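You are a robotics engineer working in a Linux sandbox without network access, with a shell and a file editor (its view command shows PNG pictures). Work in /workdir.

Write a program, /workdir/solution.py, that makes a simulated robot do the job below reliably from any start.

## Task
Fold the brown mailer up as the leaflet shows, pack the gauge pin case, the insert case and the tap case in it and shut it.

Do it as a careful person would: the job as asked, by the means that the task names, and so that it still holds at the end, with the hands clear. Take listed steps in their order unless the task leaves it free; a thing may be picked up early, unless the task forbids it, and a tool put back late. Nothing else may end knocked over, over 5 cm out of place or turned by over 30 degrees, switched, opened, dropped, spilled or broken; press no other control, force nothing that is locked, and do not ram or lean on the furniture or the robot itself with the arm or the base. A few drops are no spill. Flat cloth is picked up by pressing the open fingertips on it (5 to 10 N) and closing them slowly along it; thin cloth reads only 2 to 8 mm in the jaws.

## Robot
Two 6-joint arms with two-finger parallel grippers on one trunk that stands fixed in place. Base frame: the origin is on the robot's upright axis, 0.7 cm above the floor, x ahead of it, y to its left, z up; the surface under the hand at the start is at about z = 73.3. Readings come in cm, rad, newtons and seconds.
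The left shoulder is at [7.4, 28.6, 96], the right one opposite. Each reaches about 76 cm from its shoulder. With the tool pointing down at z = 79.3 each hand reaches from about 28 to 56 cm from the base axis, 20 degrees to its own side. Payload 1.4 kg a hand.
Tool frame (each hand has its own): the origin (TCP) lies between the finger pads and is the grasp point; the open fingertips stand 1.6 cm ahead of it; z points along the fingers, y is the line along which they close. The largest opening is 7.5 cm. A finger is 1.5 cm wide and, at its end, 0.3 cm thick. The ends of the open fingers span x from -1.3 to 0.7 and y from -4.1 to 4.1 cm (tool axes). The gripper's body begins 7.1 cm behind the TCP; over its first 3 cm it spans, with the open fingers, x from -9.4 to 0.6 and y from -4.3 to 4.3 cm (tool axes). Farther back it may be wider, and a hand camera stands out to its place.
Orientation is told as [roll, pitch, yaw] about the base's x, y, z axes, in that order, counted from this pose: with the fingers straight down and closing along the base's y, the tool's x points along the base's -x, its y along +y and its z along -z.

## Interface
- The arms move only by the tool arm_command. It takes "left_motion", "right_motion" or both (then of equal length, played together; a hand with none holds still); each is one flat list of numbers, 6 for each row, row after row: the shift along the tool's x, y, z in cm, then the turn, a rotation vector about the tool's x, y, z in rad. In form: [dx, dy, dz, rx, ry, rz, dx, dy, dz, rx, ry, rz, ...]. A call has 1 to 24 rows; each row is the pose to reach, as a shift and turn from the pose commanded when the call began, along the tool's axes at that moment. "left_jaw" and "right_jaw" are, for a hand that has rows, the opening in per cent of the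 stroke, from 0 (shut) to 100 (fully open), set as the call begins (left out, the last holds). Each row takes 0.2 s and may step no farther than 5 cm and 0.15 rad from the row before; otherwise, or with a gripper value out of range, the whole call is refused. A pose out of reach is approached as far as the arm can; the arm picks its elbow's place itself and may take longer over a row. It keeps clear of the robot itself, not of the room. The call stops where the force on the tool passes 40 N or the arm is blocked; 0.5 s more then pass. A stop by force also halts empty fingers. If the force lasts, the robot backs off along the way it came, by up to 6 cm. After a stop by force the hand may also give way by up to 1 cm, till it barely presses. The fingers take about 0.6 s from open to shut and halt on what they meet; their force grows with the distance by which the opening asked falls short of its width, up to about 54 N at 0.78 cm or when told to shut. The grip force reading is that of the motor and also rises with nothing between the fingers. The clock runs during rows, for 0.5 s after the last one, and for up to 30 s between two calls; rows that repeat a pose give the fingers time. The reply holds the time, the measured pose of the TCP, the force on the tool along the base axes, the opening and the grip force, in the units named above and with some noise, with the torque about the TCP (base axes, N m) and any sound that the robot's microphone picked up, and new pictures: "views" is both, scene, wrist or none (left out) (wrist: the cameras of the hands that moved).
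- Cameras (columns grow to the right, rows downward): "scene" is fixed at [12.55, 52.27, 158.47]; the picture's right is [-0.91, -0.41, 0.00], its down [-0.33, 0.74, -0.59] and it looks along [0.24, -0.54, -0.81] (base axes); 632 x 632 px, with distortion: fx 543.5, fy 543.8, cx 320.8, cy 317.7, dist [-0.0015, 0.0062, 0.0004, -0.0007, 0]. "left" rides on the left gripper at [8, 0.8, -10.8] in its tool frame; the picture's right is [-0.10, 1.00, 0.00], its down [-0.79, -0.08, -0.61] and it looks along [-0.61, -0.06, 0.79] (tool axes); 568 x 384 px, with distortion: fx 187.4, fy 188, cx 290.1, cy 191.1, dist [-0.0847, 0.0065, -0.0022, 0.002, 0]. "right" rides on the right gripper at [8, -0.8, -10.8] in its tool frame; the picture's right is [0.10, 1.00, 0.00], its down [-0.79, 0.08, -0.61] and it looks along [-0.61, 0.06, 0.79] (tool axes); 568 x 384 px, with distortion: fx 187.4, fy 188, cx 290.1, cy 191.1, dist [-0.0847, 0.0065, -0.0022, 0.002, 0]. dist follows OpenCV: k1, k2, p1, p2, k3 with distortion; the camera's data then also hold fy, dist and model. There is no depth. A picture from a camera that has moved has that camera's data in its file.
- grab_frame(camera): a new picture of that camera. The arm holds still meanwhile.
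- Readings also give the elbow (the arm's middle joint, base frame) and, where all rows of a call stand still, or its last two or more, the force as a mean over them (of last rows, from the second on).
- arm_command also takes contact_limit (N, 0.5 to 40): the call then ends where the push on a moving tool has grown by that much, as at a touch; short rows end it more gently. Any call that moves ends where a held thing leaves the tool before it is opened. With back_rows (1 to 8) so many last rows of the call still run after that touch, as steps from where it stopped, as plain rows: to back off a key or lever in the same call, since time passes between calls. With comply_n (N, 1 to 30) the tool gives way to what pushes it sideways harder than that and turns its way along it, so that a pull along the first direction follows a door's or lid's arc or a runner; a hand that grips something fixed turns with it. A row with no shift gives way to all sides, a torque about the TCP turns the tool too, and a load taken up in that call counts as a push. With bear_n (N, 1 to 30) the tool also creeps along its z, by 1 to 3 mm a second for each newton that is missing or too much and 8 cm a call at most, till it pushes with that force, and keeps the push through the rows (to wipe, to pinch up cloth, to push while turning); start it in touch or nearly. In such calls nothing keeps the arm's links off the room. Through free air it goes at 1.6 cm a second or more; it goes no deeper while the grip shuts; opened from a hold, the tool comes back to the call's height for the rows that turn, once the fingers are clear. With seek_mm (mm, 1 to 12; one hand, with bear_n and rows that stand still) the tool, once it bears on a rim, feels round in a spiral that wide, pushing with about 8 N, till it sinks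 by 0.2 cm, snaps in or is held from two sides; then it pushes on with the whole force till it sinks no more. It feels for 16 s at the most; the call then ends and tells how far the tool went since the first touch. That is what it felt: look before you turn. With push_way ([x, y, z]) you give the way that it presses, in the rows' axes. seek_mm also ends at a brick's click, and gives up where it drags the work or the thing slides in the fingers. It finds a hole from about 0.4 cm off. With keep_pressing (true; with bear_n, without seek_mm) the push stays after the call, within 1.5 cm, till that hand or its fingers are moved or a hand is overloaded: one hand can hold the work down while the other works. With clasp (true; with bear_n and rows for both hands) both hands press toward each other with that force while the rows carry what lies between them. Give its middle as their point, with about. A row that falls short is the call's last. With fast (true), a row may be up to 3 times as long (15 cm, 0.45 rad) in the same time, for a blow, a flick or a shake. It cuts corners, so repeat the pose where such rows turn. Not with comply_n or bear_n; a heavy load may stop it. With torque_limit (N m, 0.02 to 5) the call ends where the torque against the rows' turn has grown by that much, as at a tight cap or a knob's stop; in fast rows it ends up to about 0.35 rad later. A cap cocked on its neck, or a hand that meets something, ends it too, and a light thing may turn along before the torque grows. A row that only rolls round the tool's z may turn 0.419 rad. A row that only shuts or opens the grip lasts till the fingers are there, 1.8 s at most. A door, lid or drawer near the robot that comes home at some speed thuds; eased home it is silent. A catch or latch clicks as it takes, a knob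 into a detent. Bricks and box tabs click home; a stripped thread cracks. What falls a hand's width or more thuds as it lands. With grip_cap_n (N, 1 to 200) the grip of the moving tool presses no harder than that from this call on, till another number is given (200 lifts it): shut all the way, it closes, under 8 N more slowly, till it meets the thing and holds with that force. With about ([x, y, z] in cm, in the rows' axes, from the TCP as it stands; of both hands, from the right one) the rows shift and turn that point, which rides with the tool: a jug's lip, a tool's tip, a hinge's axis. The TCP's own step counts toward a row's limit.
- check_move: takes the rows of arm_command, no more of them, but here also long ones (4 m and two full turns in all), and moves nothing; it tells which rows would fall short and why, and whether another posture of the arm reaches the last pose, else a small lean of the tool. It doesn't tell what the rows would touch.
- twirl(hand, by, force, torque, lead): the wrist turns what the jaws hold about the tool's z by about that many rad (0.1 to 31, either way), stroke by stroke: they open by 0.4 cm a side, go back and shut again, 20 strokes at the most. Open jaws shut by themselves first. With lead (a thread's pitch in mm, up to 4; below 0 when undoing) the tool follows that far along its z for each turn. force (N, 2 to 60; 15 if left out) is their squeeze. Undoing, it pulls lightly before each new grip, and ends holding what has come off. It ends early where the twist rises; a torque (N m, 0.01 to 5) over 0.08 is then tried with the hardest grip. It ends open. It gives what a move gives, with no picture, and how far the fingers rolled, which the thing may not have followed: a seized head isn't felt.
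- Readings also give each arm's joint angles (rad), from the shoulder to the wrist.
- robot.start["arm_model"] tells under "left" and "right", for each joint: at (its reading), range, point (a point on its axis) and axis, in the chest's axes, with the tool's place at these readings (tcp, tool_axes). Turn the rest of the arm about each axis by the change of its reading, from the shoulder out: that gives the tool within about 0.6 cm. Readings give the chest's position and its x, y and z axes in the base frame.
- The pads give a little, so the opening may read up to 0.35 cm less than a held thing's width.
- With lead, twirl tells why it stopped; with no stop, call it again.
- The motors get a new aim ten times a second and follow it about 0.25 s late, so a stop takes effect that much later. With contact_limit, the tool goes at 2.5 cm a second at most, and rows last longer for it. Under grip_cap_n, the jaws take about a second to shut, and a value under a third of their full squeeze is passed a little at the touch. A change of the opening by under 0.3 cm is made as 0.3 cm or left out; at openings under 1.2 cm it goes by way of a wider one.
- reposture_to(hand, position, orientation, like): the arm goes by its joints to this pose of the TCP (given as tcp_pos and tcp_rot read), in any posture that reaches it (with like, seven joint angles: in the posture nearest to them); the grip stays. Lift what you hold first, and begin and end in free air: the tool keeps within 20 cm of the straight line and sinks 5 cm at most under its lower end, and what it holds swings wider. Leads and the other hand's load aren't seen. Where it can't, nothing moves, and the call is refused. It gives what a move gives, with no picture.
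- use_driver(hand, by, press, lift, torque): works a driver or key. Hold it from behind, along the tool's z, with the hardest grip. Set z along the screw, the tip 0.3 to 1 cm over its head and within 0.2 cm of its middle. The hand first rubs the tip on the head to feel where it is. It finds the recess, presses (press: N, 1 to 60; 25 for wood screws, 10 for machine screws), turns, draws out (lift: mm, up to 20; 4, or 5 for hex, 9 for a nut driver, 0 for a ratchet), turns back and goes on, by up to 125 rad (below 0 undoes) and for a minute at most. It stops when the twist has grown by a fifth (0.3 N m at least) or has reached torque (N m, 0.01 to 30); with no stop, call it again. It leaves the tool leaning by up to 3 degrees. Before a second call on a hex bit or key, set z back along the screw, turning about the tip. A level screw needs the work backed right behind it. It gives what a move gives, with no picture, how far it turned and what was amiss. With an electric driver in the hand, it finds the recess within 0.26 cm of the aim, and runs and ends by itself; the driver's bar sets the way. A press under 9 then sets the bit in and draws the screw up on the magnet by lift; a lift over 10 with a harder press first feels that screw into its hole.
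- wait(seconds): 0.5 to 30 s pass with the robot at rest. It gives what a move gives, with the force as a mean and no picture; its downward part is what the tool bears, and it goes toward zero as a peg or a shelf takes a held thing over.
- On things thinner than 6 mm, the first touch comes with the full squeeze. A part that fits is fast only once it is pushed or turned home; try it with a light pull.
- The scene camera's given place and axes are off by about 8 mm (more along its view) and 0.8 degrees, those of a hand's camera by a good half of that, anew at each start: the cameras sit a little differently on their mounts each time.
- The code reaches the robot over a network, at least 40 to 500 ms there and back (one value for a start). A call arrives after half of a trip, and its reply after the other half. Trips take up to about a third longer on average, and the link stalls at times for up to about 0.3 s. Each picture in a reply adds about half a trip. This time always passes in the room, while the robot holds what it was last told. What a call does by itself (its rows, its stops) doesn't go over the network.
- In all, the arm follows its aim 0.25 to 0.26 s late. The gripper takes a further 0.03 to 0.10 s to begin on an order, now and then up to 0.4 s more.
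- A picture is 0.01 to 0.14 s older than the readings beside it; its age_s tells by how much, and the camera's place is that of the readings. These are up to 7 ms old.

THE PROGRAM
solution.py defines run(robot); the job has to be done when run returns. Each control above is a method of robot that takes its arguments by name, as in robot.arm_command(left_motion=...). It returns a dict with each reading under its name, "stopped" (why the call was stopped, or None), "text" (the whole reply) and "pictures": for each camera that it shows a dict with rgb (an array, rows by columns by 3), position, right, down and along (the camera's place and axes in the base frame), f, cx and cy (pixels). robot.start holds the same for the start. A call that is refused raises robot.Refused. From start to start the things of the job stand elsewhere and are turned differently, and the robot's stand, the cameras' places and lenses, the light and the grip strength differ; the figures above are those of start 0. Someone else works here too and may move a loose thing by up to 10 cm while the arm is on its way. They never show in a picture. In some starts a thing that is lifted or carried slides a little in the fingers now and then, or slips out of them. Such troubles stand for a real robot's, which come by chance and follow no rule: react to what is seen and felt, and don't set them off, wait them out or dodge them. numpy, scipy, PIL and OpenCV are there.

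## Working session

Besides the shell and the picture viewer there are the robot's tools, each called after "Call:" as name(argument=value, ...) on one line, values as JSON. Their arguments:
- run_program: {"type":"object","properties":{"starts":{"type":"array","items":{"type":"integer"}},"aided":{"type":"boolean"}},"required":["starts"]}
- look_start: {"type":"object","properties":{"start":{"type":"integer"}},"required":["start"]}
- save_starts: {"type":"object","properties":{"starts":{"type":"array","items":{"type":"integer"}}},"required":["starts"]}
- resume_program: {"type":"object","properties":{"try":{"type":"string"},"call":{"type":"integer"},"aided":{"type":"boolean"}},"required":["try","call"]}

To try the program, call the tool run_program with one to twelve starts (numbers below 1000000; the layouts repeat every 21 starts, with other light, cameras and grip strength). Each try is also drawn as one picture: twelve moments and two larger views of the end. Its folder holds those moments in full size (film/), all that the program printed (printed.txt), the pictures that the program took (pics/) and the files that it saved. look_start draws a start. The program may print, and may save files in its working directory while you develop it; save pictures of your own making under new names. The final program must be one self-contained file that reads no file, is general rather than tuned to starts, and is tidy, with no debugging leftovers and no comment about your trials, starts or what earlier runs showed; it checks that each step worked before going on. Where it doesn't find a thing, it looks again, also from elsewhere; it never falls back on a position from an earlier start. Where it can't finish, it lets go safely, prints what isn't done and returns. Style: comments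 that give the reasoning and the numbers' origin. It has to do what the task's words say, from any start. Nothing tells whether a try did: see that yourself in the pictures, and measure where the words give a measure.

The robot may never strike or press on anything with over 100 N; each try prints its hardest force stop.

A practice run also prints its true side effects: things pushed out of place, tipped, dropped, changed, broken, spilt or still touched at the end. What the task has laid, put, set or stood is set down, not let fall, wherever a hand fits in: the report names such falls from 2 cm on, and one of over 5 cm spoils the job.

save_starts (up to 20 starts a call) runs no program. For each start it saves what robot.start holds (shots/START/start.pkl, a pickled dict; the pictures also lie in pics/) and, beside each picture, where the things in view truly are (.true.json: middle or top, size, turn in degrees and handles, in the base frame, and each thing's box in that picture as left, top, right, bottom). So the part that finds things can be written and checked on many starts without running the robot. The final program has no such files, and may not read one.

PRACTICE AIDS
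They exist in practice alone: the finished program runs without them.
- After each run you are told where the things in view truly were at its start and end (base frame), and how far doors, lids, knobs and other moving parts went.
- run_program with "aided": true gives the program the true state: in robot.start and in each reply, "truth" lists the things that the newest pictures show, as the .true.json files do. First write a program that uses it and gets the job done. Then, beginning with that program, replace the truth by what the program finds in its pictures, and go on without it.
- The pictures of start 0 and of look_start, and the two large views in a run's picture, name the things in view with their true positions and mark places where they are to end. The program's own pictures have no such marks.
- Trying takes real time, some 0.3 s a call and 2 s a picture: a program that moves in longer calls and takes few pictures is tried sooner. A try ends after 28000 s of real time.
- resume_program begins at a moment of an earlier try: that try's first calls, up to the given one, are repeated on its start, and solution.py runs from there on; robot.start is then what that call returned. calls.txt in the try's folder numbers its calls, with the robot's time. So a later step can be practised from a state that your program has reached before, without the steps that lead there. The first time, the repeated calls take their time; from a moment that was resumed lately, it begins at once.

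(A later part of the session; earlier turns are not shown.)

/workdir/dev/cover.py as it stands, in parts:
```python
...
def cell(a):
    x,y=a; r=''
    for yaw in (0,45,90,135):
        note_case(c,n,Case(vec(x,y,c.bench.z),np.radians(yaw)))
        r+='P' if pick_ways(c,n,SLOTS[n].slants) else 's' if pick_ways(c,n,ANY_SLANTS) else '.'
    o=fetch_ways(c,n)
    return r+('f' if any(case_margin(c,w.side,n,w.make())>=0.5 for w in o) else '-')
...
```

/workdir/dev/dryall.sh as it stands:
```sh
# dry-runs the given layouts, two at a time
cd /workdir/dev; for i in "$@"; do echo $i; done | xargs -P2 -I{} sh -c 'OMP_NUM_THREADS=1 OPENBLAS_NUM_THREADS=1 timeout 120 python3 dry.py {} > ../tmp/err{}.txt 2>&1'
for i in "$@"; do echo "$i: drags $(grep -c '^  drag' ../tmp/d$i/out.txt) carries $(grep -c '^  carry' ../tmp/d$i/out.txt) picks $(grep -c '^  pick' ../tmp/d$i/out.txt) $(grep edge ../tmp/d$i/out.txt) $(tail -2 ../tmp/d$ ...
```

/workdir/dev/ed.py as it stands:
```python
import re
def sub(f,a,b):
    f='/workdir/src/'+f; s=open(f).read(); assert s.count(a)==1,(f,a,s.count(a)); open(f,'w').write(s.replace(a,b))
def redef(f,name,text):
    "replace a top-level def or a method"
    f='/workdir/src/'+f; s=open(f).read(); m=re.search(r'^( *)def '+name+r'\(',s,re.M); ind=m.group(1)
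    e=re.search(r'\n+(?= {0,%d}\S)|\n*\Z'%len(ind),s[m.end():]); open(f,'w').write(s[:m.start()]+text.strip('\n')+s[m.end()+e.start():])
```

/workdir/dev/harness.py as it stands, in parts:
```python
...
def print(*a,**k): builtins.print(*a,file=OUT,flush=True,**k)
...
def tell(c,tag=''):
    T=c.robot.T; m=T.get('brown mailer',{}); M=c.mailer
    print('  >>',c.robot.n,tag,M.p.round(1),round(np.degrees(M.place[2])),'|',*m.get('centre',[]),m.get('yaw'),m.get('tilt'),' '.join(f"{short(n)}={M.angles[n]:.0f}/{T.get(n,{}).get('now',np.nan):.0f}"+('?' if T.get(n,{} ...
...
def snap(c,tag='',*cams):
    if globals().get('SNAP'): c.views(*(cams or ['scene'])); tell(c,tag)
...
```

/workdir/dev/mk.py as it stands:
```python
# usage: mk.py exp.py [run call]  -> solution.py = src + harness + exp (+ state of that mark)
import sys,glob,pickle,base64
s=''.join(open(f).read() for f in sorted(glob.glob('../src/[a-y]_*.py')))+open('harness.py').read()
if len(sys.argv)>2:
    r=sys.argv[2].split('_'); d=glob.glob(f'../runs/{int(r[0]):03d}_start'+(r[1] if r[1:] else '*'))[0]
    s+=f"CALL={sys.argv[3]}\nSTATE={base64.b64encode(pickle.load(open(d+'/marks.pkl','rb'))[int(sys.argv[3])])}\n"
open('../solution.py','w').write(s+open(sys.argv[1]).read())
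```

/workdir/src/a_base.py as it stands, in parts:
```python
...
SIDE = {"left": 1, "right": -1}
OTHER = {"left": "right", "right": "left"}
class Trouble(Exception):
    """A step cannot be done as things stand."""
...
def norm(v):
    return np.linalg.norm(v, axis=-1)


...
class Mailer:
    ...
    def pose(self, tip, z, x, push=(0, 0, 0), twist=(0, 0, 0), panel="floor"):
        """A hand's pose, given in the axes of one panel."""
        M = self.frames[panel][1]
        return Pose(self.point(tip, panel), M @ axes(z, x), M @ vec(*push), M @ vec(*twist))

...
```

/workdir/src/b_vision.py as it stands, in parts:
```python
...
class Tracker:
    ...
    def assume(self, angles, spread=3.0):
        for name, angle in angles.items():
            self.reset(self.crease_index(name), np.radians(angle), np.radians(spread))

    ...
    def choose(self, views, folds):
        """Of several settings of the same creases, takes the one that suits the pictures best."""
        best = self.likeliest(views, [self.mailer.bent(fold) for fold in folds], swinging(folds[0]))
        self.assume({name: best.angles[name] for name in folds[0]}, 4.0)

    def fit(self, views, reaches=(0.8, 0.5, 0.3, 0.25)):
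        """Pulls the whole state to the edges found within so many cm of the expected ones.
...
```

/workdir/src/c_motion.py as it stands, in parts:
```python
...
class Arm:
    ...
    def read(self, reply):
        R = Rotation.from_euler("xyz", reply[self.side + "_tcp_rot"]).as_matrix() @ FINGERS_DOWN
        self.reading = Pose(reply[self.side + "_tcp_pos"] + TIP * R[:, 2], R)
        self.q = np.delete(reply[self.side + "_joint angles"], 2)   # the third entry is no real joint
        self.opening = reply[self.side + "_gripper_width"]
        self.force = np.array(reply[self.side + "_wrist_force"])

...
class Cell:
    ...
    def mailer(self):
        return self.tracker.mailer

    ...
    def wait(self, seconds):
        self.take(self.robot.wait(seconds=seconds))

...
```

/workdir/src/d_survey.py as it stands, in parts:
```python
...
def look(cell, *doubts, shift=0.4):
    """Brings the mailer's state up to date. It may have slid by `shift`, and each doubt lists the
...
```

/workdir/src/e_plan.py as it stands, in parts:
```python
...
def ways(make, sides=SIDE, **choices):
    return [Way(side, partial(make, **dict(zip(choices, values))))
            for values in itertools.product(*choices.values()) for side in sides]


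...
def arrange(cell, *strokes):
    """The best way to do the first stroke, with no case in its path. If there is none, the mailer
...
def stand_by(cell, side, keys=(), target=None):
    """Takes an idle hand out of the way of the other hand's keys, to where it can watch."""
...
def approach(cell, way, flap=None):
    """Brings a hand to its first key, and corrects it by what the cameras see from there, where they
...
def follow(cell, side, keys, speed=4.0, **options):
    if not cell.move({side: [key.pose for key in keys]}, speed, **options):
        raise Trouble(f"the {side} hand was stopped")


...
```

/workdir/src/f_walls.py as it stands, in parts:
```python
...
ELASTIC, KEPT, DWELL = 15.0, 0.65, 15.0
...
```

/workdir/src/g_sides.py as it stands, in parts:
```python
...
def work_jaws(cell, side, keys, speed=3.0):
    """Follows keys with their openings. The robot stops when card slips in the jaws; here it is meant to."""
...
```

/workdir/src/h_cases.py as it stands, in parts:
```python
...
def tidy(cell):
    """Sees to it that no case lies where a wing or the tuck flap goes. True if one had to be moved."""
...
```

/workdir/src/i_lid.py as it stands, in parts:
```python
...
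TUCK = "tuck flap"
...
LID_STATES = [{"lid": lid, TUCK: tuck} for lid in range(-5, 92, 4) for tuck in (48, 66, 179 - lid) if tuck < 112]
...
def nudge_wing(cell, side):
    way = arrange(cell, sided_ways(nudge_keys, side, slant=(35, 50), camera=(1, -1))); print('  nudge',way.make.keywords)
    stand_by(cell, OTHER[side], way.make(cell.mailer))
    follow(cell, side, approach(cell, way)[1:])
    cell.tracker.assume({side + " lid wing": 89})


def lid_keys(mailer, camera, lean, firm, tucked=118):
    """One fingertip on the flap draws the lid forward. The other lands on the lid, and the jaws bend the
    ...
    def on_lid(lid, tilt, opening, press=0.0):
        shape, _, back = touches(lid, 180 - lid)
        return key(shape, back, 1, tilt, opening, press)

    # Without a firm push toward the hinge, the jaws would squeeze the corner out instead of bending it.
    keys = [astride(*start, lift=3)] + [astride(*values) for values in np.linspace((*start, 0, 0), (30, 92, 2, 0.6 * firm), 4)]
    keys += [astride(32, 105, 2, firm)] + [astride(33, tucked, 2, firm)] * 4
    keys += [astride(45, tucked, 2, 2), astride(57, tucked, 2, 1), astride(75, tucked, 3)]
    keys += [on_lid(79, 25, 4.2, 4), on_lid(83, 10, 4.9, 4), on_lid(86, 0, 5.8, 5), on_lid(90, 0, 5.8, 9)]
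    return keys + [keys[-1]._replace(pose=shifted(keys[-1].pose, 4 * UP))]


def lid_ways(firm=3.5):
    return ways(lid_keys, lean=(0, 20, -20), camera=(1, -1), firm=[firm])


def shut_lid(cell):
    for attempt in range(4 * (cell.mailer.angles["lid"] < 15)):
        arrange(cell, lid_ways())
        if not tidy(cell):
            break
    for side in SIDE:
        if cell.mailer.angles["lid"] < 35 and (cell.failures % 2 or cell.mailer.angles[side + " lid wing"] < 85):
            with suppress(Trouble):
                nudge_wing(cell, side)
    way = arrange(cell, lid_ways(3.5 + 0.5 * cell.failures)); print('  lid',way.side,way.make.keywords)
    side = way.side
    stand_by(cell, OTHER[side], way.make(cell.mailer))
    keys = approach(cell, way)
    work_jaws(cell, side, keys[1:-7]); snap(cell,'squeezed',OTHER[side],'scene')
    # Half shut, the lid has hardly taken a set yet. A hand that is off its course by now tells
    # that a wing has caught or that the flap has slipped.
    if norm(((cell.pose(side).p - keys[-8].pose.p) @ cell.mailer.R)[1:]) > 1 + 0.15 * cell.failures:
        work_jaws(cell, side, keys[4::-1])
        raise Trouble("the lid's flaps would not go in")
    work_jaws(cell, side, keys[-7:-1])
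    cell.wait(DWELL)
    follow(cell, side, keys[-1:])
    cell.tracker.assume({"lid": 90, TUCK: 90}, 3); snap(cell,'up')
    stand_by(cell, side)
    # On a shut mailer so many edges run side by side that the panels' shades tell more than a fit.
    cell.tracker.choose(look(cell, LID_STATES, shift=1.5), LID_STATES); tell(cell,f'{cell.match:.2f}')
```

```bash
cd /workdir/dev; cp -r ../src ../bak/src064; cat > e3.py <<'E'
exec(open('ed.py').read())
I='i_lid.py'
sub(I,'''    keys += [on_lid(79, 25, 4.2, 4), on_lid(83, 10, 4.9, 4), on_lid(86, 0, 5.8, 5), on_lid(90, 0, 5.8, 9)]
''','''    # In the end the idle finger is high and wide of the front wall, where it would bear the press.
    keys += [on_lid(79, 25, 4.2, 4), on_lid(83, 10, 4.9, 4), on_lid(86, 0, 5.8, 5), on_lid(90, -6, 7.0, 9)]
''')
s=open('../src/'+I).read(); s=s[:s.index('def shut_lid')]+'''def press_keys(mailer, camera, lean):
    *_, light, firm, above = lid_keys(mailer, camera, lean, 0)
    return [above, light, firm, above]


def press_home(cell, side, keys):
    work_jaws(cell, side, keys[:-1])
    cell.wait(DWELL)
    follow(cell, side, keys[-1:])
    cell.tracker.assume({"lid": 90, TUCK: 90}, 3); snap(cell,'up')
    stand_by(cell, side)
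    # On a shut mailer so many edges run side by side that the panels' shades tell more than a fit.
    cell.tracker.choose(look(cell, LID_STATES, shift=1.5), LID_STATES); tell(cell,f'{cell.match:.2f}')


def tuck_in(cell):
    for attempt in range(4 * (cell.mailer.angles["lid"] < 15)):
        arrange(cell, lid_ways())
        if not tidy(cell):
            break
    for side in SIDE:
        if cell.mailer.angles["lid"] < 35 and (cell.failures % 2 or cell.mailer.angles[side + " lid wing"] < 85):
            with suppress(Trouble):
                nudge_wing(cell, side)
    way = arrange(cell, lid_ways(3.5 + 0.5 * cell.failures)); print('  lid',way.side,way.make.keywords)
    side = way.side
    stand_by(cell, OTHER[side], way.make(cell.mailer))
    keys = approach(cell, way)
    work_jaws(cell, side, keys[1:-7]); snap(cell,'squeezed',OTHER[side],'scene')
    # Half shut, the lid has hardly taken a set yet. A hand that is off its course by now tells
    # that a wing has caught or that the flap has slipped.
    if norm(((cell.pose(side).p - keys[-8].pose.p) @ cell.mailer.R)[1:]) > 1 + 0.15 * cell.failures:
        work_jaws(cell, side, keys[4::-1])
        raise Trouble("the lid's flaps would not go in")
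    press_home(cell, side, keys[-7:])


def shut_lid(cell):
    """From 70 degrees on the flaps are inside the walls, and the lid only needs pressing."""
    if cell.mailer.angles["lid"] < 70:
        tuck_in(cell)
    if 70 <= cell.mailer.angles["lid"] < 89 or globals().get('REPRESS'):
        way = arrange(cell, ways(press_keys, lean=(0, 20, -20), camera=(1, -1))); print('  press',way.side,way.make.keywords)
        stand_by(cell, OTHER[way.side], way.make(cell.mailer))
        press_home(cell, way.side, approach(cell, way)[1:])
'''
open('../src/'+I,'w').write(s)
E
python3 e3.py; cat xa.py; (echo "REPRESS=1"; cat xa.py) > xr.py; python3 mk.py xr.py; sh dryall.sh 9 3 17 18| cut -c1-200; grep -A3 '^  press' ../tmp/d3/out.txt | cut -c1-150; cat ../src/g_sides.py
```

```text
def main(c):
    S=list(job()); first=0
    if 'STATE' in globals():
        first=c.stage if hasattr(c,'stage3') else c.stage+4+(c.stage>0); c.surveyed=True
    c.stage3=1
    for k,step in list(enumerate(S))[first:globals().get('LAST',99)]:
        if k: c.stage=k
        if not carry_out(c,step): print('GAVE UP',step.what); break
    else: print('DONE')
    clear_hands(c)
9: drags 1 carries 6 picks 5   edge 18.5 0.09 leaflet 56.0 DONE == MARK 556 end t 1075.4999999999986 cpu 51 
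      1 shut the lid: the lid's flaps would not go in	TROUBLE 10 ['carry_out', 'shut_lid', 'tuck_in']
3: drags 1 carries 8 picks 5   edge 30.5 0.05 leaflet 74.0 DONE == MARK 564 end t 1113.099999999999 cpu 34 
      1 pack the tap case: the tap case has come down on something	TROUBLE 13 ['carry_out', 'pack', 'ld', 'lay_down']
      1 shut the lid: the lid's flaps would not go in	TROUBLE 10 ['carry_out', 'shut_lid', 'tuck_in']
17: drags 1 carries 9 picks 4   edge 22.0 0.12 leaflet 69.0 DONE == MARK 578 end t 1119.0999999999988 cpu 53 
      1 shut the lid: the lid's flaps would not go in	TROUBLE 10 ['carry_out', 'shut_lid', 'tuck_in']
18: drags 1 carries 7 picks 4   edge 26.0 -0.06 leaflet 68.0 DONE == MARK 501 end t 965.1999999999998 cpu 38 
  press right {'lean': 0, 'camera': 1}
    560 r  at [ 0.3 -4.7  5.4] err [ 0.3 -0.4 -1.3] [-1. -1. -0.] F [ 0. -0. -0.] T [-0. -1.  4.] w 5.8
    561 r  at [ 0.5 -5.   4.3] err [ 0.5 -0.1 -2.2] [-0. -1.  0.] F [ 0. -0. -0.] T [-0. -1.  4.] w 6.999999999999999
  >> 564 0.97 [ 44.  -12.   74.5] -130 | None None FW=90/nan? BW=88/nan? LID=90/nan? TF=90/nan? RFE=86/nan? RBE=86/nan? ROW=90/nan? RWT=86/nan? RIW=93


# ------------------------------------------------------------------ the ears and side walls

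def holds(side):
    """Where the other hand may hold the front wall, well away from the working one."""
    s = SIDE[side]
    return [Grasp("front wall", 5.0 * s, slant, camera * s) for slant, camera in ((60, 1), (45, 1), (110, -1))]


def hem_keys(mailer, flap, hand, top):
    """Folds a flap far over with little load on the rest of the mailer. With the jaws open, one
    finger sweeps it past the upright and moves in over it; the jaws then shut on flap and parent,
    till the flap stands at `top` degrees. hand(angle) gives the point of the crease that the
    finger circles and, in the floor's axes, the hand's axes."""
    parent, outward = PANELS[flap][:2]
    opening, inward, start = 5.3, 3.0, mailer.angles[flap]
    gap = inward * np.tan(np.radians(180 - top)) + 2 * HALF_CARD

    def key(out, over, angle, jaws=opening, back=0.0):
        """out and over place the leading finger's pad, at the corner that is 0.35 ahead of its tip."""
        at, R = hand(angle)
        R = mailer.R @ R
        leading = R[:, 1] * np.sign(R[:, 1] @ mailer.frames[parent][1][:, 2])
        tip = mailer.point(at + (out + 0.35) * outward + over * UP, parent) - jaws / 2 * leading - back * R[:, 2]
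        return Key(Pose(tip, R), jaws, mailer.bent({flap: max(angle, start)}))

    behind = 5 * sind(min(start, -10)) - 1.4
    keys = [key(4.2, behind, -30, back=3), key(4.2, behind, -30)]
    keys += [key(4.15 * cosd(angle), 4.15 * sind(angle) - 0.4, angle) for angle in (0, 30, 60, 90)]
    keys += [key(-2, 3.5, 120), key(-inward, 3, 130), key(-inward, gap - HALF_CARD, top, gap), key(-inward, 3, 130)]
    return keys + [key(1.5, 3, 90), key(3, 3, 90, back=4)]


def hem(cell, way, flap):
    side = way.side
    keys = approach(cell, way, flap)
    follow(cell, side, keys[1:-4])
    cell.settle(side, within=0.25); hand(cell,side,'over')
    follow(cell, side, keys[-4:-3], 1, jaws={side: keys[-4].opening}, grip_cap_n=15)
    cell.wait(DWELL); hand(cell,side,'squeezed'); snap(cell,'squeezed',side)
    follow(cell, side, keys[-3:], 6, jaws={side: keys[-1].opening})
    expect_rest(cell, keys[-4].mailer)


def with_hold(keys, mailer, held):
    return hold_keys(mailer, held) + [key._replace(hold=grasp_pose(squared(key.mailer), held)) for key in keys]


def ear_keys(mailer, side, wall, camera, roll, held):
    """The sweep goes by the ear's lower corner. Pushed higher up, the ear would tip its wall over
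    and jam on the side wall."""
    s, up, shape = SIDE[side], PANELS[wall + " wall"].outward, squared(mailer)
    # The fingers' heels have to clear the side wall and the bench, and the wrist the lid's wing.
    course = {"front": ((1.7, 1.25, 1.5, 3.1), (54, 53, 52, 44)), "back": ((2.2, 1.55, 1.5, 2.8), (56, 55, 52, 39))}[wall]
    dip = 3 * max(cosd(shape.angles[wall + " wall"]), 0)   # the sweep starts 3 behind a wall that may lean

    def hand(angle):
        height, slant = (np.interp(angle, (-30, 0, 50, 110), values) for values in course)
        height += np.interp(angle, (-30, 0), (dip, 0))
        return (vec(-9.5 * s, 0, 0) + (HALF_DEPTH + height) * up,
                axes((s * cosd(slant), 0, -sind(slant)), (0, -roll, camera)))

    return with_hold(hem_keys(shape, f"{side} {wall} ear", hand, 148), mailer, held)


def ear_ways(side, wall):
    return sided_ways(partial(ear_keys, wall=wall), side, camera=(1, -1), roll=(0, 0.15), held=holds(side))


def side_fold(side, outer, top, inner):
    return {side + " outer wall": outer, side + " wall top": top, side + " inner wall": inner}


LOCKED = (89.6, 86, 93)   # the tabs bottom out before the wall's top is quite level


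def side_states(side):
    """A side wall is either locked or has sprung back."""
    sprung = [side_fold(side, outer, 0.6 * roll, roll) for outer in range(0, 61, 6) for roll in (0, 20, 45, 65)]
    return sprung + [side_fold(side, *LOCKED)]


def side_keys(mailer, side, lean, held):
    """The holder rolls the mailer so that a finger gets under the inner wall. That finger lifts the
    outer wall against the ears, rolls the inner wall over them and pushes it down. The tabs then
    ride on the floor; the jaws clamp both walls and roll inward, which shears the inner one home."""
    s = SIDE[side]

    def key(shape, tip, steep, opening=0.0, press=0.0, torque=0.0, finger=1):
        """The tip is that of the leading finger (1) or of the trailing one (-1)."""
        fingers = cosd(lean) * vec(s * cosd(steep), 0, -sind(steep)) + vec(0, sind(lean), 0)
        middle = tip - finger * opening / 2 * vec(s * sind(steep), 0, cosd(steep))
        return Key(mailer.pose(middle, fingers, (0, -1, 0), -press * UP, (0, s * torque, 0)), opening, shape)

    def pushing(fold, wall, along, *hand, **more):
        shape = mailer.bent(fold)
        return key(shape, (shape.point((-along * s, -1, -0.4), side + wall) - mailer.p) @ mailer.R, *hand, **more)

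    if mailer.angles[side + " inner wall"] < 25:
        flat = mailer.angles[side + " outer wall"] < 12
        rolled = mailer.tilted((0, 9 * s * flat, 0), (HALF_WIDTH * s, 0, 0))
        keys = [key(rolled, vec(-24.5 * s, -1, 1.8), 38), key(rolled, vec(-19 * s, -1, 1.3), 38)]
        keys += [pushing(side_fold(side, outer, outer / 6, outer / 6), " inner wall", 19.3, max(38, 0.9 * outer))
                 for outer in (18, 36, 54, 72, 90)]
        keys += [pushing(side_fold(side, 90, roll, roll), " inner wall", 19.3, 90, 4.5, press)
                 for roll, press in ((32, 1), (45, 4), (57, 4))]
    else:
        # A wall that has sprung open again is pushed up by the trailing finger.
        start = mailer.angles[side + " outer wall"]
        keys = [pushing({side + " outer wall": outer}, " outer wall", 14.3, 45, 5.5, finger=-1)
                for outer in np.linspace(max(start - 20, 15), 90, 4)]
        keys[0] = keys[0]._replace(mailer=mailer)
        keys += [pushing(side_fold(side, 90, 60, 65), " outer wall", 13.8, 70, 5.5, 2, finger=-1)]
    done = mailer.bent(side_fold(side, *LOCKED))
    keys += [key(done, vec(-10.05 * s, -1, z), 90, opening, press, finger=-1)
             for z, opening, press in ((3.2, 4.5, 3), (2.8, 3.0, 2), (3.3, 1.6, 0))]
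    # Three layers are 0.9 thick; asked for 0.75, the jaws press with some 30 N.
    keys += [key(done, vec(-9.85 * s, -1, 3.3), steep, 0.75, press, torque, finger=-1)
             for steep, press, torque in ((90, 0, 0), (103, 9, 110))]
    keys += [key(done, vec(-10.95 * s, -1, z), 90, 3.0, finger=-1) for z in (3.3, 8.5)]
    return with_hold(keys, mailer, held)


def side_ways(side):
    return sided_ways(side_keys, side, lean=(25, 35), held=holds(side))


def draw_up_keys(mailer, side, slant, camera, held):
    """A back wall that leans back lifts its ears, which then jam the side wall's top. The open jaws
    go astride the lid's wing and draw it forward till the ears stand on the floor."""
    s, wing = SIDE[side], side + " lid wing"
    R = mailer.R @ axes((s * cosd(slant), 0, -sind(slant)), (0, 0, camera))
    standing = mailer.bent({"back wall": 89})
    drawn = mailer.bent({"back wall": 93, "lid": mailer.angles["lid"] + 7, wing: mailer.angles[wing] + 7})

    def key(shape, ahead=0.0, back=0.0):
        return Key(Pose(shape.point((-11.8 * s, 17, ahead), wing) - back * R[:, 2], R), 6.0, shape)

    return with_hold([key(mailer, 0, 5), key(mailer), key(drawn, 2.8), key(standing), key(standing, 0, 5)], mailer, held)


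def draw_up_ways(side):
    return sided_ways(draw_up_keys, side, slant=(45, 60), camera=(1, -1), held=holds(side))


def draw_up_back_wall(cell):
    way = arrange(cell, draw_up_ways("left") + draw_up_ways("right")); print('  draw up',way.make.keywords)
    keys = approach(cell, take_hold(cell, way), way.side + " lid wing")
    follow(cell, way.side, keys[1:3])
    cell.wait(2); hand(cell,way.side,'drawn'); snap(cell,'drawn')
    follow(cell, way.side, keys[3:], 3)
    let_go(cell, OTHER[way.side])
    cell.tracker.assume({"back wall": 88, "lid": cell.mailer.angles["lid"] + 3}, 4)
    look(cell, shift=1.5); tell(cell,f'{cell.match:.2f}')


def later_strokes():
    return [options for side in SIDE for options in (ear_ways(side, "front"), ear_ways(side, "back"), side_ways(side))]


def fold_ear(cell, side, wall):
    way = arrange(cell, ear_ways(side, wall), *later_strokes()); print('  ear',side,way.make.keywords)
    hem(cell, take_hold(cell, way), f"{side} {wall} ear")
    let_go(cell, OTHER[side])
    cell.tracker.assume({name: min(cell.mailer.angles[name], 87) for name in ("front wall", "back wall")}, 4)
    look(cell, anywhere(f"{side} {wall} ear", -32, 120), shift=1.5); tell(cell,f'{cell.match:.2f}')


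def work_jaws(cell, side, keys, speed=3.0):
    """Follows keys with their openings. The robot stops when card slips in the jaws; here it is meant to."""
    for opening, run in itertools.groupby(keys, lambda key: round(key.opening, 2)):
        path = [key.pose for key in run]
        for attempt in range(4):
            if cell.move({side: path + path[-1:] * 2}, speed, {side: opening}, grip_cap_n=200):
                break
            if "left the tool" not in cell.reply["text"]:
                raise Trouble(f"the {side} hand was stopped")
            path = path[np.argmin([apart(pose, cell.pose(side))[0] for pose in path]):]
        hand(cell,side); snap(cell,f'grip {cell.reply[side+"_grasp_force"]}',side)


def fold_side(cell, side):
    if cell.mailer.angles[OTHER[side] + " outer wall"] < 80:
        arrange(cell, side_ways(side))
        draw_up_back_wall(cell)
    way = arrange(cell, side_ways(side)); print('  side',side,way.make.keywords)
    holder, clicks = OTHER[side], cell.clicks
    keys = approach(cell, take_hold(cell, way))
    level = cell.arms[holder].goal
    cell.move({holder: [riding(level, "floor", cell.mailer, keys[0].mailer)]})
    cell.settle(holder, within=0.2)
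    follow(cell, side, keys[1:2])
    cell.move({side: [keys[2].pose], holder: [level]}, 4)
    cell.tracker.assume(side_fold(side, *LOCKED), 1)
    work_jaws(cell, side, keys[3:-5])
    loose, clamped, rolled = keys[-5:-2]
    for effort in (1.0, 1.3, 1.6):
        harder = rolled._replace(pose=between(clamped.pose, rolled.pose, effort))
        with suppress(Trouble):   # where the robot stops, it has pressed as hard as it may
            work_jaws(cell, side, [loose, *[clamped] * 5, *[harder] * 4])
        # The jaws open as the load comes off: rolling back in their grip would draw the tabs out.
        work_jaws(cell, side, [keys[-2]._replace(opening=2.4)], 8)
        if cell.clicks > clicks:
            break
    work_jaws(cell, side, keys[-1:])
    let_go(cell, holder)
    cell.tracker.assume({"front wall": 89.5, "back wall": 88.5}, 1)
    look(cell, *[side_states(side)] * (cell.clicks == clicks), shift=1.5); tell(cell,f'{cell.match:.2f}')
```

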